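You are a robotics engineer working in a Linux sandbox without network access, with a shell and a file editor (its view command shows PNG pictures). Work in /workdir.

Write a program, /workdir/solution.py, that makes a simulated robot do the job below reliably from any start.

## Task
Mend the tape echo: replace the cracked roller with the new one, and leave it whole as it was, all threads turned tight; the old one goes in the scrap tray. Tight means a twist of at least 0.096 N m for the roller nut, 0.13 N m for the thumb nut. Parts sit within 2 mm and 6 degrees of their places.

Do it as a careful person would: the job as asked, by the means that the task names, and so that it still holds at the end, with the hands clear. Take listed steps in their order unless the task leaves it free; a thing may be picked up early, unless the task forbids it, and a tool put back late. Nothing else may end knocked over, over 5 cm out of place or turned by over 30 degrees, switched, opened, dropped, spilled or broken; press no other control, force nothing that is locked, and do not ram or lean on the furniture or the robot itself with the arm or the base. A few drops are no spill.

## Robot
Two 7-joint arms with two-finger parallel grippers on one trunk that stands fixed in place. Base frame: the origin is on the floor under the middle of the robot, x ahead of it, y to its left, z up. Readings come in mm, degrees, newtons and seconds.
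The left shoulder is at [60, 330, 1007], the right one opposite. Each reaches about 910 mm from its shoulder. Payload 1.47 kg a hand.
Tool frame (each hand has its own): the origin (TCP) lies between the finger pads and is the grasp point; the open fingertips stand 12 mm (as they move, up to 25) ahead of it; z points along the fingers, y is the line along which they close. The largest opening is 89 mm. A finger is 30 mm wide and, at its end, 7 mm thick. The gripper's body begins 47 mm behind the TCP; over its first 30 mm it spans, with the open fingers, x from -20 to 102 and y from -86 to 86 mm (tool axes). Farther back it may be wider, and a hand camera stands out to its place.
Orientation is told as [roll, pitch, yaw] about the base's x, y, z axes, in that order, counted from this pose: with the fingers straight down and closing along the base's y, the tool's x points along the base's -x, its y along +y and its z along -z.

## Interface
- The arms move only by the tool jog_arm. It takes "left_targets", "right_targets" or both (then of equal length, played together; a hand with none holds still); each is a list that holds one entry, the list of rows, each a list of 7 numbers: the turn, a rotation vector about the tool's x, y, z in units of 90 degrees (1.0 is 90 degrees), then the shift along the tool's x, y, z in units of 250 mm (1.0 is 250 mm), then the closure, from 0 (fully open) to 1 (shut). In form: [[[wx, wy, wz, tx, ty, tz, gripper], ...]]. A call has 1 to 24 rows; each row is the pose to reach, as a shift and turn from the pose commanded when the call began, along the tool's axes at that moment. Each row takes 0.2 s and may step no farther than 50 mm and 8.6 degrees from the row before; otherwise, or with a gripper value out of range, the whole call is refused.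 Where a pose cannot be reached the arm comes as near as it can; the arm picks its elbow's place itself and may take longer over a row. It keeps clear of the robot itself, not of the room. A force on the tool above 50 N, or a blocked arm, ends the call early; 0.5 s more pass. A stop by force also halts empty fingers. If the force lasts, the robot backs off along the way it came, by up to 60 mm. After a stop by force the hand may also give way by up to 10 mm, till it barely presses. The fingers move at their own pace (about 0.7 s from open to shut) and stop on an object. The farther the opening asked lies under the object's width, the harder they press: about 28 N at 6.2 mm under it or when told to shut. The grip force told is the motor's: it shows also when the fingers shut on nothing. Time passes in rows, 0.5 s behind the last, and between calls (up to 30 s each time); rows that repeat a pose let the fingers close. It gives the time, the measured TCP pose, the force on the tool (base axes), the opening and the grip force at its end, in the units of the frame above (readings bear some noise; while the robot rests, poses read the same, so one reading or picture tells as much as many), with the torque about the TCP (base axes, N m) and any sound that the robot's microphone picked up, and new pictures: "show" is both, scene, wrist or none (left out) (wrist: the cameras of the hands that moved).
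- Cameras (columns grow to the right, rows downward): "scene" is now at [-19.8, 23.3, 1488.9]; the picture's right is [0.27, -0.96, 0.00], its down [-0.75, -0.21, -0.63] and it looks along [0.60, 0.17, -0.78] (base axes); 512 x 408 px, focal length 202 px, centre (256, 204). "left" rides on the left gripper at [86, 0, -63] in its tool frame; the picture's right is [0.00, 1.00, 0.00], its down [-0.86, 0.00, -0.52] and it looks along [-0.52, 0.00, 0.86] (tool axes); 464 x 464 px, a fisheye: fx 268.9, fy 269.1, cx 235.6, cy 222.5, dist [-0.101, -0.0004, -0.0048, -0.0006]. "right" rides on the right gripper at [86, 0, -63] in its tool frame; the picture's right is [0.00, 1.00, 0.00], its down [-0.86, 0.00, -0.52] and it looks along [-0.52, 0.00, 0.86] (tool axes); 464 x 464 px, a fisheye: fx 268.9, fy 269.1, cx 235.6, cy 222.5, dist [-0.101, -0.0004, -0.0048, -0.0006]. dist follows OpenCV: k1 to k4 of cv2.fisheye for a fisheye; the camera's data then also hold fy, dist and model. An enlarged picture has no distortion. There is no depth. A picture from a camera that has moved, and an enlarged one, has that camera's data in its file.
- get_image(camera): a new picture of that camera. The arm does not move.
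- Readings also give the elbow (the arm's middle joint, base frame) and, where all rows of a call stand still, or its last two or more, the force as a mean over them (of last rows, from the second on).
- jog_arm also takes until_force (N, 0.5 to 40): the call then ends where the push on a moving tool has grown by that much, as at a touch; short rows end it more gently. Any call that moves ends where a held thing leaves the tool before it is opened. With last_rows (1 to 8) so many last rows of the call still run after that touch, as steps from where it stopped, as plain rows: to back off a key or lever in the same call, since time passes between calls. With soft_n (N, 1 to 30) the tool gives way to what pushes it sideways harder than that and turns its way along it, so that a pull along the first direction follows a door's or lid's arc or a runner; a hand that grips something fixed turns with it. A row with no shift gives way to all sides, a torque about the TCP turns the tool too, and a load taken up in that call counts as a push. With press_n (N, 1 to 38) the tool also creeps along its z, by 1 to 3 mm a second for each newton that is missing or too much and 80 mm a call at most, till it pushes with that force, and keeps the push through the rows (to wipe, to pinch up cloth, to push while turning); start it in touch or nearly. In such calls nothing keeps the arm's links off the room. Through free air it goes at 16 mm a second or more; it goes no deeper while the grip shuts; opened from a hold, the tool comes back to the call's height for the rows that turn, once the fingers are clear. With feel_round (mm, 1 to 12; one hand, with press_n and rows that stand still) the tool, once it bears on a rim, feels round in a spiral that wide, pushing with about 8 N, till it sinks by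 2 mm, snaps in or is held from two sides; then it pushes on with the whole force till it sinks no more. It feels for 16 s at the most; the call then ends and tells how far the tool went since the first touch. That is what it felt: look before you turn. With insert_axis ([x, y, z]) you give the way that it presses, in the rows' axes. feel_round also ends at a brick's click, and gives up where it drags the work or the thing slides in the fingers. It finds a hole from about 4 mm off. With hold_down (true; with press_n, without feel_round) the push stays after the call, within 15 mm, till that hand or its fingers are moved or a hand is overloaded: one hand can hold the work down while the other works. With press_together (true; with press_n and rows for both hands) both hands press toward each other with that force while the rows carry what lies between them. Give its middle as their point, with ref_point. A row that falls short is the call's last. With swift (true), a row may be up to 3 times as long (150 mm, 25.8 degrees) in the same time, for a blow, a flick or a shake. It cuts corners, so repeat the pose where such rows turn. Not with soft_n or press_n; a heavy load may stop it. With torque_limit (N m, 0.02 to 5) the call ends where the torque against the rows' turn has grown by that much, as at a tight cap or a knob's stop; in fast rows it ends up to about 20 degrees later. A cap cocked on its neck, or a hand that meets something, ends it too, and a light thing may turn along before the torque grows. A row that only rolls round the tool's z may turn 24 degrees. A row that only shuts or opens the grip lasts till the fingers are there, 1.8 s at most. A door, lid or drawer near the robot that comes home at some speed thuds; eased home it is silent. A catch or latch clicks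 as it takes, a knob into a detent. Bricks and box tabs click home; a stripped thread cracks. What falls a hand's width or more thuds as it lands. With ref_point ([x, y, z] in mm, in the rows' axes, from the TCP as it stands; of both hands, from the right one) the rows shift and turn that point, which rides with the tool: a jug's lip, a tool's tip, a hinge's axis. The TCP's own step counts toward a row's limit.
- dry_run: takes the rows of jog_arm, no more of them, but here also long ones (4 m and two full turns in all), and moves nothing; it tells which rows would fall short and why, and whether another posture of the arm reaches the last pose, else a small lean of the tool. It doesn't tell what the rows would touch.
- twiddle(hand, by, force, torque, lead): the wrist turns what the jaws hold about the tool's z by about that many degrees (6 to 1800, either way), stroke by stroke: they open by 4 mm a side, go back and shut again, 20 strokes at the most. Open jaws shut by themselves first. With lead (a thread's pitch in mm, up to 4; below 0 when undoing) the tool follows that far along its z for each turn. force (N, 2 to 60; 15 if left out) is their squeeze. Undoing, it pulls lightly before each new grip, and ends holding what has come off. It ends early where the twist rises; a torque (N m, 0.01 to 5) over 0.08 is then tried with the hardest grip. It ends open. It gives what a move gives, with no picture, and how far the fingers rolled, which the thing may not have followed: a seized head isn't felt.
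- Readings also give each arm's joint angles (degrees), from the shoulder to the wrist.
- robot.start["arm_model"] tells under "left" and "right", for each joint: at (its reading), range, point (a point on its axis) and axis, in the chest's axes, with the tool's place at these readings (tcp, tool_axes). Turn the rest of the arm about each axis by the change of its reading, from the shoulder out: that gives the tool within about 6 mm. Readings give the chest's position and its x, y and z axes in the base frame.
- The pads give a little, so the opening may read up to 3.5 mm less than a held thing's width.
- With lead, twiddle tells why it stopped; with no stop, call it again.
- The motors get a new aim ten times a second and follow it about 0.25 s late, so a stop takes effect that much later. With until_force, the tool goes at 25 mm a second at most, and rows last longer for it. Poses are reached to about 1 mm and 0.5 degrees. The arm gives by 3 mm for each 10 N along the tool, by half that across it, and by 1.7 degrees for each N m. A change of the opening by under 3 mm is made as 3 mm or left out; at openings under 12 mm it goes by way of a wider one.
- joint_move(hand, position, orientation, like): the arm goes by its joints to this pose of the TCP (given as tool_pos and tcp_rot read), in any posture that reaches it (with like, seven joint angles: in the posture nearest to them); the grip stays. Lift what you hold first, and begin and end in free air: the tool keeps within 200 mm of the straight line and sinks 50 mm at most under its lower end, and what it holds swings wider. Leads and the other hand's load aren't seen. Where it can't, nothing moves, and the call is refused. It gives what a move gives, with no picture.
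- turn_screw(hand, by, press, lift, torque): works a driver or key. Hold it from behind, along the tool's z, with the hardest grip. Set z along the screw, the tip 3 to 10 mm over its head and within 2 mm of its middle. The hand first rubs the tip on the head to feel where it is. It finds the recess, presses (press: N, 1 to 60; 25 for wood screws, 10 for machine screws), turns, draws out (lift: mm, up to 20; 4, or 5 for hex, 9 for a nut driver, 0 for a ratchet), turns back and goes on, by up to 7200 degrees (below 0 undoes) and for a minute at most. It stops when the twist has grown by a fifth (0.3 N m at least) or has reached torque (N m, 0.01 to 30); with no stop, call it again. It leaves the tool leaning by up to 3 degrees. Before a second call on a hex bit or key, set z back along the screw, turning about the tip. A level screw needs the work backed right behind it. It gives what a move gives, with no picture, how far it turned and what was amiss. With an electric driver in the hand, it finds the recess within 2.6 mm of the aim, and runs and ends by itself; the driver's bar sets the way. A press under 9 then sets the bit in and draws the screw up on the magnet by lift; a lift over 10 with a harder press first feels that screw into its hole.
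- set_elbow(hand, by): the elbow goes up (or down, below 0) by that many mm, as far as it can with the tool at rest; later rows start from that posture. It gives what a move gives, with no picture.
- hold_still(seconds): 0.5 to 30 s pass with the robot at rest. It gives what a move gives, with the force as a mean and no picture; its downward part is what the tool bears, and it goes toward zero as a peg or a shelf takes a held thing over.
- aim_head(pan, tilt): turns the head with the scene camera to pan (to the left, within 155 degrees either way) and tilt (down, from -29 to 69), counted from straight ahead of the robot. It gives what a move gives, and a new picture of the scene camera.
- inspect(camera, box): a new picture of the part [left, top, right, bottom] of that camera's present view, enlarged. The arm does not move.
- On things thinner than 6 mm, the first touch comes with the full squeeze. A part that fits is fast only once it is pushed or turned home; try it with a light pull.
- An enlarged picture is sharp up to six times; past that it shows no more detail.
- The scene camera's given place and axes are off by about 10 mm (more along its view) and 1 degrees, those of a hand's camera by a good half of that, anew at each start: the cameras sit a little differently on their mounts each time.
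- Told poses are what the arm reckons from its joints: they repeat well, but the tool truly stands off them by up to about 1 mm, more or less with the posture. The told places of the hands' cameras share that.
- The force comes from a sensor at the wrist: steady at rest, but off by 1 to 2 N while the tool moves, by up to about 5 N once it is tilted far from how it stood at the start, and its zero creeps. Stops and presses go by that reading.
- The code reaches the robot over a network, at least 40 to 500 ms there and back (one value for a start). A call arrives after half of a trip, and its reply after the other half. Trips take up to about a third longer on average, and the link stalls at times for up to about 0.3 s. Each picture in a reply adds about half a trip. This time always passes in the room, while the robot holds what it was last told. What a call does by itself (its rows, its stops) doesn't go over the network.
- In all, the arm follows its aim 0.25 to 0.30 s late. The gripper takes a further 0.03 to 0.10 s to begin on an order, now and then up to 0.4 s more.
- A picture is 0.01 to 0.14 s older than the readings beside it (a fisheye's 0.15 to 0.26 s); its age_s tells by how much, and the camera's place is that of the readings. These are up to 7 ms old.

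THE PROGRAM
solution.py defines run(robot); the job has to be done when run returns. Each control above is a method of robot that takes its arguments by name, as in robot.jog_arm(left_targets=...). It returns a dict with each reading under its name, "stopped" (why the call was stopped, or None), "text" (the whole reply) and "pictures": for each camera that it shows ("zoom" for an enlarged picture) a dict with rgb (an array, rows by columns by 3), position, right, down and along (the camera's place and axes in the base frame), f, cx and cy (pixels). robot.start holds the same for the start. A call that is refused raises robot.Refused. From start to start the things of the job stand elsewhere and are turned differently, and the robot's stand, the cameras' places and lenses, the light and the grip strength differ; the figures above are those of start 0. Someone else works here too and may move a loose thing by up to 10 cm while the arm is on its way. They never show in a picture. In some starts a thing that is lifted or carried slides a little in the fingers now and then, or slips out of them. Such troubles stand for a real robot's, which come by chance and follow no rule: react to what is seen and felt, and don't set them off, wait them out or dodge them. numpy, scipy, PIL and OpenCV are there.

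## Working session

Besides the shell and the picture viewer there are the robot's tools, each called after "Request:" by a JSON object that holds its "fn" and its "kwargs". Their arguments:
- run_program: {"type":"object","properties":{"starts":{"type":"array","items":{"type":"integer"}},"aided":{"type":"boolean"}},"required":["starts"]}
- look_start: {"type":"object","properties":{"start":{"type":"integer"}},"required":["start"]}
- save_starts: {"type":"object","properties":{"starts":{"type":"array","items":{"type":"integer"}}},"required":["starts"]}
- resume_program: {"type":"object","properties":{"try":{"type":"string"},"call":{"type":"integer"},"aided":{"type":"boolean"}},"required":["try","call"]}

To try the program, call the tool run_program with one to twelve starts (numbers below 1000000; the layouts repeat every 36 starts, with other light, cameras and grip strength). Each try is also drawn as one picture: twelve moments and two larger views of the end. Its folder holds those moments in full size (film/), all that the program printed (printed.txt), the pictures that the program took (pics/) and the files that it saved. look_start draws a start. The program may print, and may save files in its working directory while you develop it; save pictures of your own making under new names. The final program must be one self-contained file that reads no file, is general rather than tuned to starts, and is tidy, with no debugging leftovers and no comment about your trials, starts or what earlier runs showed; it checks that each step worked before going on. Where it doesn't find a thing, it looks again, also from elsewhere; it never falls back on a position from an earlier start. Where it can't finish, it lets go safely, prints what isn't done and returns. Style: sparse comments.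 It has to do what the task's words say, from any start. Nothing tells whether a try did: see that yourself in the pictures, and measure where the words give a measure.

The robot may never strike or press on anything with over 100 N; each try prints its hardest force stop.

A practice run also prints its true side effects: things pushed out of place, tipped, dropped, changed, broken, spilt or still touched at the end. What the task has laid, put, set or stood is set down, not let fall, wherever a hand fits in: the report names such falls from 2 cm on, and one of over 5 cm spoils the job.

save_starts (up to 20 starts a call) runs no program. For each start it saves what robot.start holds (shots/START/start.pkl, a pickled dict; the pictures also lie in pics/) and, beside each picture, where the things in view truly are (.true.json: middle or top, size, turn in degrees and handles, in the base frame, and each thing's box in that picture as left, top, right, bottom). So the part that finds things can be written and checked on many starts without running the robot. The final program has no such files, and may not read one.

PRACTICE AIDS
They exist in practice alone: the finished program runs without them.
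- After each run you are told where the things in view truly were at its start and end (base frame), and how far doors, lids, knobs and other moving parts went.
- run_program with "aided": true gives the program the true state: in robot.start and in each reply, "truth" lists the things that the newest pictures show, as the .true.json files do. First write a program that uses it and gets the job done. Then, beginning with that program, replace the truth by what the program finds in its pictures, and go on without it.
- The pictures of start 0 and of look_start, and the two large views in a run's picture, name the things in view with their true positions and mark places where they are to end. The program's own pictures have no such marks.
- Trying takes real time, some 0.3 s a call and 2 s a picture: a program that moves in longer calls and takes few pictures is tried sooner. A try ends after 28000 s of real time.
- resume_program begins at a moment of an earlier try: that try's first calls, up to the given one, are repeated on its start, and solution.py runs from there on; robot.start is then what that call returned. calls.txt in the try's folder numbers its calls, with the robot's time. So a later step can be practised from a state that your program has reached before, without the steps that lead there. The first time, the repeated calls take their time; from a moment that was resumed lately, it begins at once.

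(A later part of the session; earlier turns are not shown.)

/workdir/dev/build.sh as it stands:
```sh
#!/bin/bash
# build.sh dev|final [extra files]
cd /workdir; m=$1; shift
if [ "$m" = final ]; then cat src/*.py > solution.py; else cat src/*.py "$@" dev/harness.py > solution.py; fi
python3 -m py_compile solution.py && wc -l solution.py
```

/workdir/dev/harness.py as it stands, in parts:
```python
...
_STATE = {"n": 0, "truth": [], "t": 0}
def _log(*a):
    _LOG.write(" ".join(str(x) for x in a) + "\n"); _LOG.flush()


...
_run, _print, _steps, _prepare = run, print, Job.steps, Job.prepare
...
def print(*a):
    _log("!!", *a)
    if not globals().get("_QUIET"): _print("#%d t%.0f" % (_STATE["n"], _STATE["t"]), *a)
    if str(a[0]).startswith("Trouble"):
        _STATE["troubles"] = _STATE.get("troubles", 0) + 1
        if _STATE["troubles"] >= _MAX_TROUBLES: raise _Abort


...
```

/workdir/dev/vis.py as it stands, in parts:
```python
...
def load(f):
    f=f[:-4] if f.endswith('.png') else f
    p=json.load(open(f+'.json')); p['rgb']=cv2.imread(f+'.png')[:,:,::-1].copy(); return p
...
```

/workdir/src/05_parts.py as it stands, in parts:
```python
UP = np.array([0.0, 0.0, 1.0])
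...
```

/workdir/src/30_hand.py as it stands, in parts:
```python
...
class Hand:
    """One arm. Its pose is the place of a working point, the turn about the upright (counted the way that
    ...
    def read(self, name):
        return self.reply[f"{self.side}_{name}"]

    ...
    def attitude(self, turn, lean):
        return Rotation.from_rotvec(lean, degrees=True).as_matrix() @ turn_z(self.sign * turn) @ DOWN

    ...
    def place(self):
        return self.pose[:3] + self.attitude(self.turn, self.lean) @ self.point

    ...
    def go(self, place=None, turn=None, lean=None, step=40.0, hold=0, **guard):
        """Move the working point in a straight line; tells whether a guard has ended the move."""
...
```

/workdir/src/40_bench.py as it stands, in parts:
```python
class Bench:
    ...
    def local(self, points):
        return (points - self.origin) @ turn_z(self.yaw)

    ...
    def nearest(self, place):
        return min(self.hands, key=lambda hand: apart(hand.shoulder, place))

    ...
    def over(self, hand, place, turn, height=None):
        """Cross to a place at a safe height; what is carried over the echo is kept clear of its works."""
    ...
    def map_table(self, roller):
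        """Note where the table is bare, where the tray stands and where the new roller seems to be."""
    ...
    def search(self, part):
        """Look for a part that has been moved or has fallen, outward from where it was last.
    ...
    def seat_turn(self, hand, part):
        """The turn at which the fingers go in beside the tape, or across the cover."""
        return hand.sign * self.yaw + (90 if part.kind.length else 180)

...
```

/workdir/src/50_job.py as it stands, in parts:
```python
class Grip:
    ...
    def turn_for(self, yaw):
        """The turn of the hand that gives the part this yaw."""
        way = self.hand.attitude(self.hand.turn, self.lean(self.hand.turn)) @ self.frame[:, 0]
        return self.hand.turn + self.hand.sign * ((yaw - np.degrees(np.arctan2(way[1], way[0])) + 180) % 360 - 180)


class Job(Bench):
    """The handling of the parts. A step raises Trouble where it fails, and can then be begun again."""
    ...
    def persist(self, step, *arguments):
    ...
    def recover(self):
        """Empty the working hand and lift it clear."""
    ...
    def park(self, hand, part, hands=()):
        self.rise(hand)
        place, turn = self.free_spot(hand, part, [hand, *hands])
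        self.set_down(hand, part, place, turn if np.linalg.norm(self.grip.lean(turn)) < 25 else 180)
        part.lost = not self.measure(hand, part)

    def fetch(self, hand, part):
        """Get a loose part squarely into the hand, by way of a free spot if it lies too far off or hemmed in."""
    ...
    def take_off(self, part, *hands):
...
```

View /workdir/runs/020_start53/film.png

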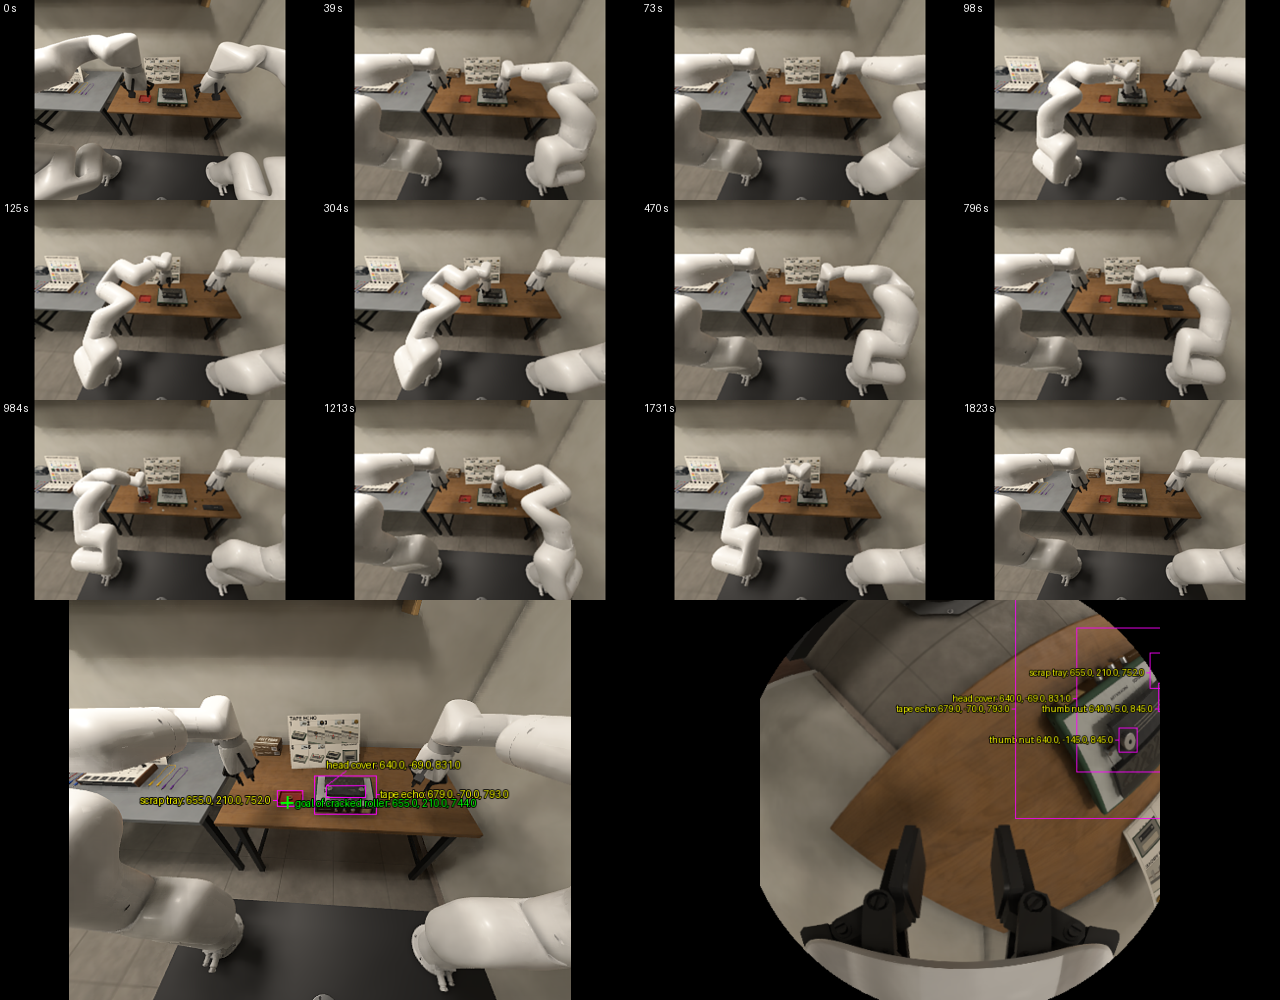

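```bash
cd /workdir; for r in runs/020_*; do echo $r; grep -n -B2 -A6 "!! Trouble" $r/log.txt | grep -v "inspect\|hold_still" | sed 's/np.float64//g; s/^[0-9]*[-:]//' | cut -c1-210 ; done | head -120
```

```text
runs/020_start43
      > heard: thud
      > stopped in row 16 (right hand): the held thing left the tool; the commanded pose is now the measured one
!! Trouble: the right thumb nut has slipped out of the fingers.
137 t596 recover/fingers r  p [608.5, -256.9, 893.2] [-0.1, 0.0, 128.1] F [-0.6, 0.2, 0.0] Mz 0.01 op 10.0 0.0 j7 58.9 el -308.0
138 t598 search/scan/peer/fingers r  p [608.5, -256.9, 893.2] [-0.1, 0.0, 128.1] F [-0.5, 0.2, 0.1] Mz 0.0 op 88.4 0.1 j7 58.9 el -308.0
139 t601 scan/peer/over/go r  p [622.1, -264.2, 930.4] [0.2, 0.0, -130.9] F [-0.5, 0.2, 0.1] Mz 0.0 op 88.4 0.1 j7 -39.5 el -328.1
140 t605 scan/peer/over/go r  p [634.9, -272.3, 967.4] [-0.2, 0.3, -30.1] F [-0.6, 0.2, 0.1] Mz -0.01 op 88.4 0.0 j7 -137.8 el -348.0
runs/020_start45
      sight thumb nut [652.89  61.81 847.92] -> (array([-0.21, -0.29,  0.  ]), (-0.0)) scores [0.92, -2.0, -2.0] swell -0.09 share 0.97 | true ([640.0, 55.0, 845.0], 0, -90.0)
!! Trouble: the fingers may have touched down beside a thumb nut.
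74 t144 prepare/calibrate/over/go l  p [617.6, 52.2, 938.6] [-0.1, 0.0, 115.7] F [0.2, 0.5, 0.5] Mz 0.0 op 69.5 0.0 j7 -39.0 el 235.1
75 t147 prepare/calibrate/over/go l  p [612.5, 55.5, 931.6] [-0.2, -0.2, 29.7] F [0.2, 0.7, 0.5] Mz 0.0 op 69.5 0.1 j7 -121.1 el 255.9
      sight thumb nut [636.12  53.6  843.66] -> (array([0.41, 0.09, 0.  ]), (0.0)) scores [0.94, -2.0, -2.0] swell -0.07 share 0.96 | true ([640.0, 55.0, 845.0], 0, -90.0)
78 t151 prepare/calibrate/fingers l  p [612.3, 56.1, 931.9] [-0.1, -0.2, 29.9] F [0.0, 0.4, 0.2] Mz -0.01 op 7.6 0.1 j7 -120.9 el 257.1
runs/020_start47
runs/020_start48
runs/020_start50
      sight thumb nut [545.01 285.15 739.89] -> None scores [0.07, 0.06, 0.04] swell -0.14 share 0.28 | true ([545.0, 191.0, 746.0], 0, 154.0)
!! Trouble: the left thumb nut is no longer where it was.
458 t1617 recover/rise/go l  p [545.7, 285.0, 893.3] [-0.2, 0.1, 70.1] F [0.3, 0.4, 0.2] Mz 0.0 op 32.0 0.1 j7 -102.8 el 331.9
459 t1619 search/scan/peer/fingers l  p [545.5, 284.9, 893.1] [0.0, -0.3, 70.0] F [0.2, 0.0, 0.6] Mz 0.0 op 88.9 0.0 j7 -102.4 el 331.0
460 t1621 scan/peer/over/go l  p [571.4, 299.7, 966.8] [0.0, -0.1, 30.2] F [-0.1, 0.2, 0.4] Mz 0.0 op 88.9 0.0 j7 -144.4 el 335.0
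runs/020_start51
184 t864 take_off/park/rise/go l  p [640.5, 55.0, 893.5] [0.0, -0.2, -39.8] F [0.0, -0.5, -0.2] Mz 0.01 op 0.0 20.3 j7 157.4 el 198.8
      > stopped in row 2 (left hand): the held thing left the tool; the commanded pose is now the measured one
!! Trouble: the roller nut has slipped out of the fingers.
185 t866 recover/fingers l  p [640.4, 55.0, 893.4] [0.0, -0.1, -39.8] F [-0.3, -0.2, -0.2] Mz 0.02 op 9.9 0.0 j7 157.4 el 199.1
186 t868 take_off/locate/search/fingers l  p [640.4, 55.0, 893.4] [0.0, -0.1, -39.8] F [0.0, -0.4, -0.3] Mz 0.02 op 70.0 0.0 j7 157.4 el 199.1
187 t872 locate/search/over/go l  p [639.7, 55.5, 893.1] [0.0, 0.2, 180.0] F [0.4, -0.7, -0.2] Mz 0.02 op 70.0 0.0 j7 26.4 el 239.9
      find_rise roller nut [639.92  54.78 821.99] -> 5.69 scores [0.19] swell 0.05 share 0.90 | true ([640.0, 55.0, 833.0], 0, 33.0)
runs/020_start52
runs/020_start53
388 look_at/look/survey/snap get_image right
      sight head cover [ 579.75 -464.37  739.59] -> None scores [0.16, 0.14, -2.0] swell 0.03 share 0.15 | true ([593.0, -412.0, 747.0], 0, -89.0)
!! Trouble: the head cover is no longer where it was.
389 t1298 recover/rise/go r  p [579.6, -463.4, 891.1] [-0.1, 0.0, -90.1] F [-1.1, 2.2, 0.4] Mz 0.0 op 64.7 0.1 j7 -103.3 el -367.9
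390 t1299 search/scan/peer/fingers r  p [579.8, -463.4, 891.0] [-0.1, 0.0, -90.1] F [-1.1, 2.3, 0.5] Mz 0.0 op 88.9 0.1 j7 -103.3 el -369.1
391 t1302 scan/peer/over/go r  p [606.3, -479.0, 965.0] [-0.1, -0.2, -29.7] F [-1.0, 1.8, 0.7] Mz 0.0 op 88.9 0.0 j7 -162.9 el -381.0
393 scan/look/survey/snap get_image right
-
   == note_grip ['head cover'] None (array([ 0.06,  0.03, 24.81]),)
412 t1335 put_on/fetch/pick/go r  p [592.7, -411.8, 779.7] [-0.1, -0.2, -89.6] F [-1.0, 2.2, 0.3] Mz 0.01 op 51.2 2.4 j7 -96.1 el -369.9
!! Trouble: the head cover has slipped out of the fingers.
413 t1337 recover/fingers r  p [593.1, -411.7, 779.3] [-0.1, -0.2, -89.6] F [-0.8, 1.8, 0.4] Mz 0.01 op 60.1 0.0 j7 -96.1 el -369.9
414 t1339 recover/rise/go r  p [592.8, -411.8, 890.9] [0.1, 0.2, -89.6] F [-0.8, 2.0, 0.9] Mz 0.0 op 60.1 0.2 j7 -97.7 el -360.0
415 t1340 search/scan/peer/fingers r  p [592.9, -411.8, 890.5] [0.1, 0.3, -89.6] F [-0.8, 2.0, 0.4] Mz 0.0 op 88.9 0.0 j7 -97.8 el -360.1
416 t1343 scan/peer/over/go r  p [619.5, -427.1, 963.5] [0.2, 0.3, -29.7] F [-0.7, 2.1, 0.2] Mz 0.0 op 88.9 0.1 j7 -157.1 el -373.2
418 scan/look/survey/snap get_image right
runs/020_start55
      > heard: thud
      > stopped in row 3 (right hand): the held thing left the tool; the commanded pose is now the measured one
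!! Trouble: the left thumb nut has slipped out of the fingers.
107 t328 recover/fingers r  p [544.9, 84.9, 892.5] [-0.1, 0.0, -30.0] F [0.3, 0.1, -0.1] Mz 0.0 op 10.0 0.2 j7 -98.6 el -226.9
108 t331 scan/use/rest/go r  p [520.5, -330.0, 1007.6] [0.3, 0.0, -39.9] F [0.3, 0.1, -0.1] Mz 0.0 op 10.0 0.0 j7 -141.2 el -325.1
109 t332 search/scan/peer/fingers l  p [519.5, 329.9, 1006.9] [0.2, 0.1, 39.8] F [0.1, -0.2, -0.4] Mz 0.0 op 88.8 0.1 j7 -140.0 el 330.9
110 t335 scan/peer/over/go l  p [569.8, 99.9, 963.9] [0.5, 0.1, 30.0] F [0.2, -0.3, -0.1] Mz 0.01 op 88.8 0.1 j7 -123.4 el 281.9
-
320 t998 put_on/insert/over/go r  p [601.8, -145.1, 899.0] [-0.1, -0.2, 180.0] F [0.9, 0.4, -0.4] Mz 0.01 op 0.0 20.4 j7 16.0 el -263.9
      > stopped in row 18 (right hand): the held thing left the tool; the commanded pose is now the measured one
!! Trouble: the new roller has slipped out of the fingers.
321 t999 recover/fingers r  p [601.7, -145.1, 899.0] [-0.1, -0.2, 180.0] F [0.8, 0.3, -0.3] Mz 0.0 op 10.0 0.0 j7 15.9 el -263.9
322 t1001 search/scan/peer/fingers r  p [601.7, -145.1, 899.0] [-0.1, -0.2, 180.0] F [0.8, 0.4, -0.4] Mz 0.0 op 88.8 0.0 j7 15.9 el -263.9
323 t1005 scan/peer/over/go r  p [636.1, -161.5, 971.9] [0.0, 0.0, -30.0] F [0.9, 0.1, -0.3] Mz 0.01 op 88.8 0.0 j7 -130.0 el -299.0
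runs/020_start72
      > stopped: it has come off its thread and is still held
184 t860 f/take_off/lift_off/go l {'until_force': 15} p [640.1, 55.3, 865.1] [-0.2, 0.2, -38.9] F [0.2, -0.4, -0.3] Mz -0.01 op 20.0 0.1 j7 157.8 el 196.0
!! Trouble: the roller nut has slipped out of the fingers.
185 t862 recover/fingers l  p [640.2, 55.6, 865.2] [-0.1, 0.2, -38.9] F [0.0, -0.2, -0.3] Mz -0.02 op 28.9 0.0 j7 157.7 el 196.3
186 t863 recover/rise/go l  p [639.8, 56.1, 893.0] [0.2, 0.0, -38.9] F [0.1, -0.4, -0.4] Mz -0.02 op 28.9 0.1 j7 158.4 el 198.9
187 t865 take_off/locate/search/fingers l  p [640.1, 55.8, 893.2] [0.2, 0.0, -38.9] F [0.2, -0.3, -0.1] Mz -0.02 op 69.9 0.1 j7 158.3 el 198.9
188 t869 locate/search/over/go l  p [641.1, 56.4, 893.2] [0.1, 0.3, -179.9] F [-0.1, -0.4, -0.2] Mz -0.02 op 69.9 0.0 j7 26.4 el 240.8
-
255 t1042 f/discard/lift_off/go l {'until_force': 15} p [635.9, 56.1, 859.1] [-0.2, 0.0, -179.9] F [0.2, 0.2, 0.1] Mz 0.0 op 0.0 22.5 j7 27.9 el 243.1
      > stopped in row 8 (left hand): the held thing left the tool; the commanded pose is now the measured one
!! Trouble: the cracked roller has slipped out of the fingers.
256 t1043 recover/fingers l  p [636.0, 56.0, 859.4] [-0.2, 0.0, -179.9] F [0.1, 0.3, 0.1] Mz 0.0 op 9.9 0.1 j7 27.9 el 243.1
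257 t1044 recover/rise/go l  p [635.6, 56.4, 898.9] [-0.2, 0.0, -179.9] F [0.3, 0.2, 0.2] Mz -0.01 op 9.9 0.1 j7 27.6 el 246.0
258 t1046 discard/locate/search/fingers l  p [635.8, 56.4, 898.8] [-0.2, 0.0, -179.9] F [0.2, 0.2, 0.1] Mz -0.01 op 69.9 0.0 j7 27.6 el 246.0
259 t1047 locate/search/over/go l  p [635.8, 56.4, 898.8] [-0.2, 0.0, -179.9] F [0.4, 0.2, 0.1] Mz 0.0 op 69.9 0.1 j7 27.6 el 246.0
runs/020_start73
runs/020_start74
```

```bash
cd /workdir; cp -r src old/src_020
cat > dev/slips.py <<'E'

_MAX_TROUBLES = 80
_QUIET = True
_SLIP = dict(rows=None, rng=None, n=0)
_jog0 = Hand.jog

def _jog_slip(self, rows, **options):
    if self.load and _SLIP["rows"] is not None and options.get("until_force", 12) == 12 and "press_n" not in options:
        k = _SLIP["rows"]
        if k >= len(rows): _SLIP["rows"] -= len(rows)
        else:
            rows = np.array(rows)[:k + 3]; _SLIP["rows"] = None
            self.closure = 1 - self.load.kind.opening / 89
            rows[k:, 6] = self.closure; _SLIP["n"] += 1
            _log("DROP", self.load.name, np.round(_SLIP["job"].local(self.place + self.attitude(self.turn, self.lean) @ rows[min(k, len(rows) - 1), 3:6] * 250)))
    return _jog0(self, rows, **options)
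Hand.jog = _jog_slip

def _cycle(job, part):
    hand = job.nearest(part.seat)
    if part.lost or part.fitted or _SLIP.get("carried"):
        return job.take_off(part)
    job.fetch(hand, part)
    _SLIP["carried"] = True
    turn = job.grip.turn_for(job.yaw) if part.kind.length else 160 + 130 * hand.sign if part.kind.twist else job.seat_turn(hand, part)
    job.over(hand, part.seat, turn)
    if part.kind.twist: hand.go(turn=160 + hand.sign * _SLIP["rng"].uniform(-130, 130))
    job.park(hand, part)
    job.take_off(part)

_steps0 = Job.steps
def _steps_slip(job):
    rng = _SLIP["rng"] = np.random.default_rng(int(abs(job.parts[-1].place[0] * 1000))); _SLIP["job"] = job
    bad = set()
    def test(part):
        if part in bad or len(bad) >= 2: return
        _SLIP["rows"], _SLIP["carried"], n, drops = int(rng.integers(0, 45)), False, _STATE["n"], _SLIP["n"]
        try:
            job.persist(_cycle, job, part)
            _log("RECOVERED" if _SLIP["n"] > drops else "NODROP", part.name, _STATE["n"] - n, "calls")
        except Trouble as t: _log("GAVE UP", t); _print("GAVE UP", _STATE["n"], t); bad.add(part)
        except Exception: _log(_tb.format_exc()); _print("BUG", _tb.format_exc()[-200:]); job.recover(); bad.add(part)
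        _SLIP["rows"] = None
    p = job.parts
    return _steps0(job)[:5] + [("old", job.take_off, p[5])] + [("drop", test, p[i]) for i in (2, 4, 3, 0, 1, 6, 2, 4, 3, 0, 1, 5, 2)]
Job.steps = _steps_slip
E
dev/build.sh dev dev/slips.py
```

```text
1557 solution.py
```

Request:
{"fn": "run_program", "kwargs": {"starts": [75,76,77,79,80,81,82,83,85,88,90,91], "aided": true}}

```text
start 75: the program ran to its end; ended at 4570 s after 2404 calls; force stops 0; side effects: echo roller worn was dropped, not set down; picture: runs/021_start75/film.png
truly, at the start (base frame, mm): new roller middle [640.0, -259.0, 747.0], turned -54.0 degrees; head cover middle [640.0, -70.0, 831.0], turned -90.0 degrees; thumb nut middle [640.0, 5.0, 845.0], turned -90.0 degrees; thumb nut middle [640.0, -145.0, 845.0], turned -90.0 degrees; echo scrap top [655.0, 210.0, 744.0], turned -90.0 degrees
truly, at the end (base frame, mm): new roller middle [555.0, -295.0, 747.0], turned 13.0 degrees; spacer collar middle [531.0, -160.0, 744.0], turned -57.0 degrees; head cover middle [676.0, -409.0, 747.0], turned -90.0 degrees; roller nut middle [612.0, -239.0, 745.0], turned -142.0 degrees; thumb nut middle [608.0, 118.0, 746.0], turned -20.0 degrees; thumb nut middle [649.0, -186.0, 802.0], turned -32.0 degrees; cracked roller middle [570.0, -482.0, 747.0], turned 49.0 degrees; echo scrap top [655.0, 210.0, 744.0], turned -90.0 degrees; scrap tray middle [655.0, 210.0, 752.0], turned -90.0 degrees; tape echo middle [680.0, -70.0, 793.0], turned -90.0 degrees
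GAVE UP 2093 the right thumb nut is nowhere to be seen
calls 2404 sim 4569.5 real 4170

start 76: the program ran to its end; ended at 4373 s after 2356 calls; force stops 0; side effects: echo thumb1 on the floor; picture: runs/021_start76/film.png
truly, at the start (base frame, mm): new roller middle [648.0, -199.0, 747.0], turned -9.0 degrees; head cover middle [640.0, 30.0, 831.0], turned -90.0 degrees; thumb nut middle [640.0, 105.0, 845.0], turned -90.0 degrees; thumb nut middle [640.0, -45.0, 845.0], turned -90.0 degrees; echo scrap top [655.0, 310.0, 744.0], turned -90.0 degrees; scrap tray middle [655.0, 310.0, 752.0], turned -90.0 degrees
truly, at the end (base frame, mm): new roller middle [531.0, -67.0, 747.0], turned 86.0 degrees; spacer collar middle [525.0, 315.0, 744.0], turned 162.0 degrees; head cover middle [559.0, 496.0, 747.0], turned -90.0 degrees; roller nut middle [527.0, -10.0, 745.0], turned -162.0 degrees; thumb nut middle [544.0, 240.0, 746.0], turned 144.0 degrees; cracked roller middle [555.0, -195.0, 747.0], turned -40.0 degrees; echo scrap top [655.0, 310.0, 744.0], turned -90.0 degrees; scrap tray middle [655.0, 310.0, 752.0], turned -90.0 degrees; tape echo middle [679.0, 30.0, 793.0], turned -90.0 degrees
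GAVE UP 1994 the right thumb nut is nowhere to be seen
calls 2356 sim 4372.5 real 4109

start 77: the program ran to its end; ended at 1883 s after 831 calls; force stops 0; side effects: none; picture: runs/021_start77/film.png
truly, at the start (base frame, mm): new roller middle [628.0, -304.0, 747.0], turned -104.0 degrees; head cover middle [640.0, -20.0, 831.0], turned -90.0 degrees; thumb nut middle [640.0, 55.0, 845.0], turned -90.0 degrees; thumb nut middle [640.0, -95.0, 845.0], turned -90.0 degrees; echo scrap top [655.0, 260.0, 744.0], turned -90.0 degrees; scrap tray middle [655.0, 260.0, 752.0], turned -90.0 degrees
truly, at the end (base frame, mm): new roller middle [714.0, -291.0, 747.0], turned -80.0 degrees; spacer collar middle [672.0, -369.0, 744.0], turned 126.0 degrees; head cover middle [576.0, -460.0, 747.0], turned -90.0 degrees; roller nut middle [679.0, -234.0, 745.0], turned -55.0 degrees; thumb nut middle [538.0, 185.0, 746.0], turned 162.0 degrees; thumb nut middle [546.0, -235.0, 746.0], turned 107.0 degrees; cracked roller middle [615.0, -225.0, 747.0], turned 46.0 degrees; echo scrap top [655.0, 260.0, 744.0], turned -90.0 degrees; scrap tray middle [655.0, 260.0, 752.0], turned -90.0 degrees; tape echo middle [679.0, -20.0, 793.0], turned -90.0 degrees
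calls 831 sim 1883.1 real 2341

start 79: the program ran to its end; ended at 1871 s after 761 calls; force stops 0; side effects: none; picture: runs/021_start79/film.png
truly, at the start (base frame, mm): new roller middle [530.0, -260.0, 747.0], turned 117.0 degrees; head cover middle [640.0, -70.0, 831.0], turned -90.0 degrees; thumb nut middle [640.0, 5.0, 845.0], turned -90.0 degrees; thumb nut middle [640.0, -145.0, 845.0], turned -90.0 degrees; echo scrap top [655.0, 210.0, 744.0], turned -90.0 degrees; tape echo middle [679.0, -70.0, 793.0], turned -90.0 degrees
truly, at the end (base frame, mm): new roller middle [574.0, -259.0, 747.0], turned 124.0 degrees; spacer collar middle [675.0, -425.0, 744.0], turned 48.0 degrees; head cover middle [570.0, -440.0, 747.0], turned -94.0 degrees; roller nut middle [645.0, -276.0, 745.0], turned 178.0 degrees; thumb nut middle [541.0, 134.0, 746.0], turned -106.0 degrees; thumb nut middle [665.0, -350.0, 746.0], turned -40.0 degrees; cracked roller middle [530.0, -159.0, 747.0], turned -13.0 degrees; echo scrap top [655.0, 210.0, 744.0], turned -90.0 degrees; scrap tray middle [655.0, 210.0, 752.0], turned -90.0 degrees; tape echo middle [679.0, -70.0, 793.0], turned -90.0 degrees
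calls 761 sim 1871.1 real 2302

start 80: the program ran to its end; ended at 4222 s after 2002 calls; force stops 0; side effects: echo nut on the floor; picture: runs/021_start80/film.png
truly, at the start (base frame, mm): new roller middle [571.0, -97.0, 747.0], turned -32.0 degrees; head cover middle [690.0, 80.0, 831.0], turned -90.0 degrees; thumb nut middle [690.0, 155.0, 845.0], turned -90.0 degrees; thumb nut middle [690.0, 5.0, 845.0], turned -90.0 degrees; echo scrap top [705.0, 360.0, 744.0], turned -90.0 degrees; scrap tray middle [705.0, 360.0, 752.0], turned -90.0 degrees
truly, at the end (base frame, mm): 
GAVE UP 623 the head cover is nowhere to be seen
GAVE UP 2000 the roller nut is nowhere to be seen
calls 2002 sim 4221.5 real 4134

start 81: the program ran to its end; ended at 1851 s after 797 calls; force stops 0; side effects: none; picture: runs/021_start81/film.png
truly, at the start (base frame, mm): new roller middle [683.0, -323.0, 747.0], turned -63.0 degrees; head cover middle [640.0, -20.0, 831.0], turned -90.0 degrees; thumb nut middle [640.0, 55.0, 845.0], turned -90.0 degrees; thumb nut middle [640.0, -95.0, 845.0], turned -90.0 degrees; echo scrap top [655.0, 260.0, 744.0], turned -90.0 degrees
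truly, at the end (base frame, mm): new roller middle [640.0, -45.0, 807.0], turned 141.0 degrees; spacer collar middle [531.0, 70.0, 744.0], turned -65.0 degrees; head cover middle [567.0, -377.0, 747.0], turned -145.0 degrees; roller nut middle [585.0, -215.0, 745.0], turned 50.0 degrees; thumb nut middle [605.0, 163.0, 746.0], turned -24.0 degrees; thumb nut middle [671.0, -245.0, 746.0], turned -168.0 degrees; cracked roller middle [676.0, -405.0, 747.0], turned 50.0 degrees; echo scrap top [655.0, 260.0, 744.0], turned -90.0 degrees; scrap tray middle [655.0, 260.0, 752.0], turned -90.0 degrees; tape echo middle [679.0, -20.0, 793.0], turned -90.0 degrees
GAVE UP 520 the fingers have no room beside the new roller
calls 797 sim 1850.7 real 2270

start 82: the program ran to its end; ended at 3324 s after 1556 calls; force stops 0; side effects: none; picture: runs/021_start82/film.png
truly, at the start (base frame, mm): new roller middle [650.0, -259.0, 747.0], turned -112.0 degrees; head cover middle [690.0, -70.0, 831.0], turned -90.0 degrees; thumb nut middle [690.0, 5.0, 845.0], turned -90.0 degrees; thumb nut middle [690.0, -145.0, 845.0], turned -90.0 degrees; echo scrap top [705.0, 210.0, 744.0], turned -90.0 degrees; scrap tray middle [705.0, 210.0, 752.0], turned -90.0 degrees
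truly, at the end (base frame, mm): new roller middle [656.0, -259.0, 747.0], turned 74.0 degrees; spacer collar middle [576.0, 15.0, 744.0], turned 148.0 degrees; head cover middle [582.0, -247.0, 755.0], turned 86.0 degrees; roller nut middle [695.0, -74.0, 801.0], turned 7.0 degrees; thumb nut middle [596.0, 136.0, 746.0], turned 171.0 degrees; thumb nut middle [721.0, -480.0, 746.0], turned -136.0 degrees; cracked roller middle [579.0, -159.0, 747.0], turned 90.0 degrees; echo scrap top [705.0, 210.0, 744.0], turned -90.0 degrees; scrap tray middle [705.0, 210.0, 752.0], turned -90.0 degrees; tape echo middle [730.0, -70.0, 793.0], turned -90.0 degrees
GAVE UP 652 the fingers have no room beside the roller nut
GAVE UP 1553 the head cover is nowhere to be seen
calls 1556 sim 3323.6 real 3642

start 83: the program ran to its end; ended at 1760 s after 837 calls; force stops 0; side effects: none; picture: runs/021_start83/film.png
truly, at the start (base frame, mm): new roller middle [529.0, -166.0, 747.0], turned 8.0 degrees; head cover middle [640.0, 80.0, 831.0], turned -90.0 degrees; thumb nut middle [640.0, 155.0, 845.0], turned -90.0 degrees; thumb nut middle [640.0, 5.0, 845.0], turned -90.0 degrees; cracked roller middle [640.0, 55.0, 807.0], turned -90.0 degrees; echo scrap top [655.0, 360.0, 744.0], turned -90.0 degrees; scrap tray middle [655.0, 360.0, 752.0], turned -90.0 degrees; tape echo middle [679.0, 80.0, 793.0], turned -90.0 degrees
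truly, at the end (base frame, mm): new roller middle [621.0, -150.0, 747.0], turned 136.0 degrees; spacer collar middle [524.0, 14.0, 744.0], turned 50.0 degrees; head cover middle [606.0, 90.0, 803.0], turned -90.0 degrees; roller nut middle [529.0, 170.0, 745.0], turned -141.0 degrees; thumb nut middle [545.0, 284.0, 746.0], turned -85.0 degrees; thumb nut middle [605.0, -87.0, 746.0], turned -131.0 degrees; cracked roller middle [539.0, -136.0, 747.0], turned 137.0 degrees; echo scrap top [655.0, 360.0, 744.0], turned -90.0 degrees; scrap tray middle [655.0, 360.0, 752.0], turned -90.0 degrees; tape echo middle [679.0, 80.0, 793.0], turned -90.0 degrees
GAVE UP 836 the fingers have no room beside the head cover
calls 837 sim 1760.4 real 2273

start 85: the program ran to its end; ended at 4282 s after 2197 calls; force stops 0; side effects: echo collar on the floor; picture: runs/021_start85/film.png
truly, at the start (base frame, mm): new roller middle [641.0, -235.0, 747.0], turned 68.0 degrees; head cover middle [690.0, 30.0, 831.0], turned -90.0 degrees; thumb nut middle [690.0, 105.0, 845.0], turned -90.0 degrees; thumb nut middle [690.0, -45.0, 845.0], turned -90.0 degrees; echo scrap top [705.0, 310.0, 744.0], turned -90.0 degrees
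truly, at the end (base frame, mm): new roller middle [580.0, -105.0, 747.0], turned 110.0 degrees; head cover middle [654.0, 278.0, 760.0], turned -78.0 degrees; roller nut middle [575.0, -43.0, 745.0], turned 98.0 degrees; thumb nut middle [710.0, -200.0, 746.0], turned -174.0 degrees; cracked roller middle [579.0, 120.0, 747.0], turned -142.0 degrees; echo scrap top [706.0, 310.0, 744.0], turned -91.0 degrees; scrap tray middle [706.0, 310.0, 752.0], turned -91.0 degrees; tape echo middle [729.0, 30.0, 793.0], turned -90.0 degrees
GAVE UP 1757 the spacer collar is nowhere to be seen
calls 2197 sim 4282.0 real 3980

start 88: the program ran to its end; ended at 1849 s after 768 calls; force stops 0; side effects: none; picture: runs/021_start88/film.png
truly, at the start (base frame, mm): new roller middle [566.0, -172.0, 747.0], turned -101.0 degrees; head cover middle [640.0, 30.0, 831.0], turned -90.0 degrees; thumb nut middle [640.0, 105.0, 845.0], turned -90.0 degrees; thumb nut middle [640.0, -45.0, 845.0], turned -90.0 degrees; echo scrap top [655.0, 310.0, 744.0], turned -90.0 degrees; scrap tray middle [655.0, 310.0, 752.0], turned -90.0 degrees; tape echo middle [679.0, 30.0, 793.0], turned -90.0 degrees
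truly, at the end (base frame, mm): new roller middle [539.0, -161.0, 747.0], turned 162.0 degrees; spacer collar middle [590.0, 217.0, 744.0], turned -63.0 degrees; head cover middle [605.0, 28.0, 803.0], turned -89.0 degrees; roller nut middle [526.0, 115.0, 745.0], turned -174.0 degrees; thumb nut middle [573.0, 267.0, 746.0], turned 135.0 degrees; thumb nut middle [630.0, -200.0, 746.0], turned 177.0 degrees; cracked roller middle [560.0, -265.0, 747.0], turned 151.0 degrees; echo scrap top [656.0, 313.0, 744.0], turned -91.0 degrees; scrap tray middle [656.0, 313.0, 752.0], turned -91.0 degrees; tape echo middle [679.0, 30.0, 793.0], turned -90.0 degrees
GAVE UP 314 the fingers have no room beside the head cover
calls 768 sim 1848.5 real 2275

start 90: the program ran to its end; ended at 1621 s after 780 calls; force stops 0; side effects: none; picture: runs/021_start90/film.png
truly, at the start (base frame, mm): new roller middle [683.0, -259.0, 747.0], turned -152.0 degrees; head cover middle [690.0, -20.0, 831.0], turned -90.0 degrees; thumb nut middle [690.0, 55.0, 845.0], turned -90.0 degrees; thumb nut middle [690.0, -95.0, 845.0], turned -90.0 degrees; echo scrap top [705.0, 260.0, 744.0], turned -90.0 degrees
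truly, at the end (base frame, mm): new roller middle [658.0, -238.0, 747.0], turned 172.0 degrees; spacer collar middle [603.0, -120.0, 744.0], turned 162.0 degrees; head cover middle [728.0, -405.0, 747.0], turned -90.0 degrees; roller nut middle [597.0, -148.0, 745.0], turned -172.0 degrees; thumb nut middle [595.0, 185.0, 746.0], turned 86.0 degrees; thumb nut middle [597.0, -317.0, 746.0], turned 40.0 degrees; cracked roller middle [621.0, -410.0, 747.0], turned -123.0 degrees; echo scrap top [705.0, 260.0, 744.0], turned -90.0 degrees; scrap tray middle [705.0, 260.0, 752.0], turned -90.0 degrees; tape echo middle [729.0, -20.0, 793.0], turned -90.0 degrees
GAVE UP 610 the fingers have no room beside the roller nut
calls 780 sim 1620.8 real 2096

start 91: the program ran to its end; ended at 3279 s after 1517 calls; force stops 0; side effects: none; picture: runs/021_start91/film.png
truly, at the start (base frame, mm): new roller middle [761.0, -434.0, 747.0], turned 49.0 degrees; head cover middle [640.0, -120.0, 831.0], turned -90.0 degrees; thumb nut middle [640.0, -45.0, 845.0], turned -90.0 degrees; thumb nut middle [640.0, -195.0, 845.0], turned -90.0 degrees; echo scrap top [655.0, 160.0, 744.0], turned -90.0 degrees; scrap tray middle [655.0, 160.0, 752.0], turned -90.0 degrees
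truly, at the end (base frame, mm): 
calls 1517 sim 3278.6 real 3339
```

```bash
cd /workdir; for r in runs/021_*; do echo "== $r drops $(grep -c '^DROP' $r/log.txt) rec $(grep -c '^RECOVERED' $r/log.txt) gaveup $(grep -c '^GAVE UP' $r/log.txt)"; awk '/^[0-9]+ /{n=$1} /^DROP/{d=n" "$0} /^RECOVERED/{if ($(NF-1)>75) print "  slow: " d " -> " $0} /^GAVE UP/{print "  FAIL: " d " -> " n " " $0}' $r/log.txt | cut -c1-200; done
```

```text
== runs/021_start75 drops 12 rec 11 gaveup 1
  FAIL: 437 DROP right thumb nut [ -0. -74. 134.] -> 2093 GAVE UP the right thumb nut is nowhere to be seen
== runs/021_start76 drops 12 rec 11 gaveup 1
  FAIL: 462 DROP right thumb nut [ -96. -245.  116.] -> 1994 GAVE UP the right thumb nut is nowhere to be seen
== runs/021_start77 drops 12 rec 12 gaveup 0
== runs/021_start79 drops 13 rec 13 gaveup 0
== runs/021_start80 drops 2 rec 1 gaveup 2
  FAIL: 278 DROP head cover [-34.  -0. 126.] -> 623 GAVE UP the head cover is nowhere to be seen
  FAIL: 643 DROP spacer collar [-34.  35. 126.] -> 2000 GAVE UP the roller nut is nowhere to be seen
== runs/021_start81 drops 12 rec 11 gaveup 1
  FAIL: 482 DROP new roller [-17. -25. 126.] -> 520 GAVE UP the fingers have no room beside the new roller
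== runs/021_start82 drops 12 rec 10 gaveup 2
  slow: 463 DROP head cover [ -34. -163.  126.] -> RECOVERED head cover 93 calls
  FAIL: 610 DROP roller nut [ -0. -24. 126.] -> 652 GAVE UP the fingers have no room beside the roller nut
  slow: 868 DROP left thumb nut [  0.  75. 134.] -> RECOVERED left thumb nut 259 calls
  FAIL: 1206 DROP head cover [ -33. -190.  126.] -> 1553 GAVE UP the head cover is nowhere to be seen
== runs/021_start83 drops 12 rec 11 gaveup 1
  FAIL: 798 DROP head cover [-34.  28. 126.] -> 836 GAVE UP the fingers have no room beside the head cover
== runs/021_start85 drops 11 rec 10 gaveup 1
  FAIL: 290 DROP spacer collar [ -1. -25. 126.] -> 1757 GAVE UP the spacer collar is nowhere to be seen
== runs/021_start88 drops 11 rec 10 gaveup 1
  FAIL: 272 DROP head cover [-17.   0. 126.] -> 314 GAVE UP the fingers have no room beside the head cover
== runs/021_start90 drops 11 rec 11 gaveup 1
  FAIL: 567 DROP spacer collar [-111.  -90.   60.] -> 610 GAVE UP the fingers have no room beside the roller nut
== runs/021_start91 drops 13 rec 13 gaveup 0
  slow: 1028 DROP right thumb nut [  1. -75. 134.] -> RECOVERED right thumb nut 77 calls
  slow: 1178 DROP spacer collar [ -34. -154.  126.] -> RECOVERED spacer collar 111 calls
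```

```bash
cd /workdir
cat > /tmp/t.py <<'E'
import glob,re,numpy as np
for f in sorted(glob.glob('/workdir/runs/0[12][0-9]_*/log.txt')):
    run=f.split('/')[-2]
    if int(run[:3])<15: continue
    L=open(f).read().split('\n'); org=None; last=None; drop=False; t0=None
    for i,l in enumerate(L):
        m=re.search(r'== map_table.*?array\(\[ *([-\d.]+), *([-\d.]+), *([-\d.]+)',l)
        if m: org=np.array(m.groups(),float)
        if l.startswith('DROP'): drop=True
        if l.startswith(('RECOVERED','GAVE')): drop=False
        m=re.match(r'(\d+) t(\d+) (\S+) .*?p \[([-\d.]+), ([-\d.]+), ([-\d.]+)\]',l)
        if m:
            last=m
            if re.search('close_on/fingers|grasp/fingers|unscrew/twiddle',m.group(3)): t0=int(m.group(2))
        if 'slipped out' in l and l.startswith('!!') and not (drop and run[:3]=='021') and org is not None:
            print(run,l[16:36],last.group(3)[-32:],'dt',int(last.group(2))-t0,(np.array(last.groups()[3:],float)-org-[0,0,27]).round())
E
python3 /tmp/t.py
```

```text
015_start2 new roller has slipp put_on/insert/over/go dt 6 [ 15. 135. 132.]
015_start8 left thumb nut has s park/set_down/over/go dt 4 [-95. 205. 126.]
016_start12 left thumb nut has s park/set_down/over/go dt 13 [-34. 189. 126.]
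016_start38 head cover has slipp take_off/pick/approach/fingers dt 10 [ 27. 198. 124.]
016_start38 head cover has slipp take_off/pick/approach/fingers dt 10 [ 28. 198. 124.]
016_start38 head cover has slipp take_off/pick/approach/fingers dt 10 [ 28. 197. 124.]
016_start38 head cover has slipp take_off/pick/approach/fingers dt 9 [ 29. 197. 124.]
016_start38 head cover has slipp recover/go dt 11 [ 28. 197. 124.]
016_start9 right thumb nut has  park/set_down/over/go dt 11 [ -34. -190.  126.]
017_start49 right thumb nut has  take_off/park/set_down/go dt 12 [  35. -224.   30.]
018_start51 head cover has slipp test/_drop_test/pick/go dt 5 [-80. 470.  13.]
018_start52 cracked roller has s f/take_off/lift_off/go dt 4 [ -6. -25.  84.]
019_start80 head cover has slipp take_off/park/set_down/go dt 15 [ 33. 647.  29.]
019_start80 cracked roller has s take_off/park/rise/go dt 5 [120. 324. 130.]
019_start82 roller nut has slipp park/set_down/over/go dt 5 [ -33. -190.  127.]
019_start82 cracked roller has s take_off/park/set_down/go dt 17 [-105.  -90.   36.]
020_start43 right thumb nut has  park/set_down/over/go dt 12 [ -32. -187.  126.]
020_start51 roller nut has slipp take_off/park/rise/go dt 2 [  0. -25. 127.]
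020_start53 head cover has slipp put_on/fetch/pick/go dt 4 [ -47. -342.   13.]
020_start55 left thumb nut has s park/set_down/over/go dt 7 [-95. 205. 126.]
020_start55 new roller has slipp put_on/insert/over/go dt 12 [-38. -25. 132.]
020_start72 roller nut has slipp f/take_off/lift_off/go dt 1 [ 74. 183.  98.]
020_start72 cracked roller has s f/discard/lift_off/go dt 4 [ 70. 184.  92.]
021_start77 cracked roller has s take_off/lift_off/go/_jog_slip dt 5 [  9. 258.  97.]
021_start77 right thumb nut has  over/rise/go/_jog_slip dt 4 [-77.  59. 122.]
021_start81 roller nut has slipp set_down/over/go/_jog_slip dt 13 [ -94. -204.  126.]
021_start81 head cover has slipp over/rise/go/_jog_slip dt 5 [ -65. -399.   92.]
021_start82 roller nut has slipp set_down/over/go/_jog_slip dt 6 [  18. -299.  126.]
021_start91 roller nut has slipp set_down/over/go/_jog_slip dt 3 [-34. -25. 126.]
```

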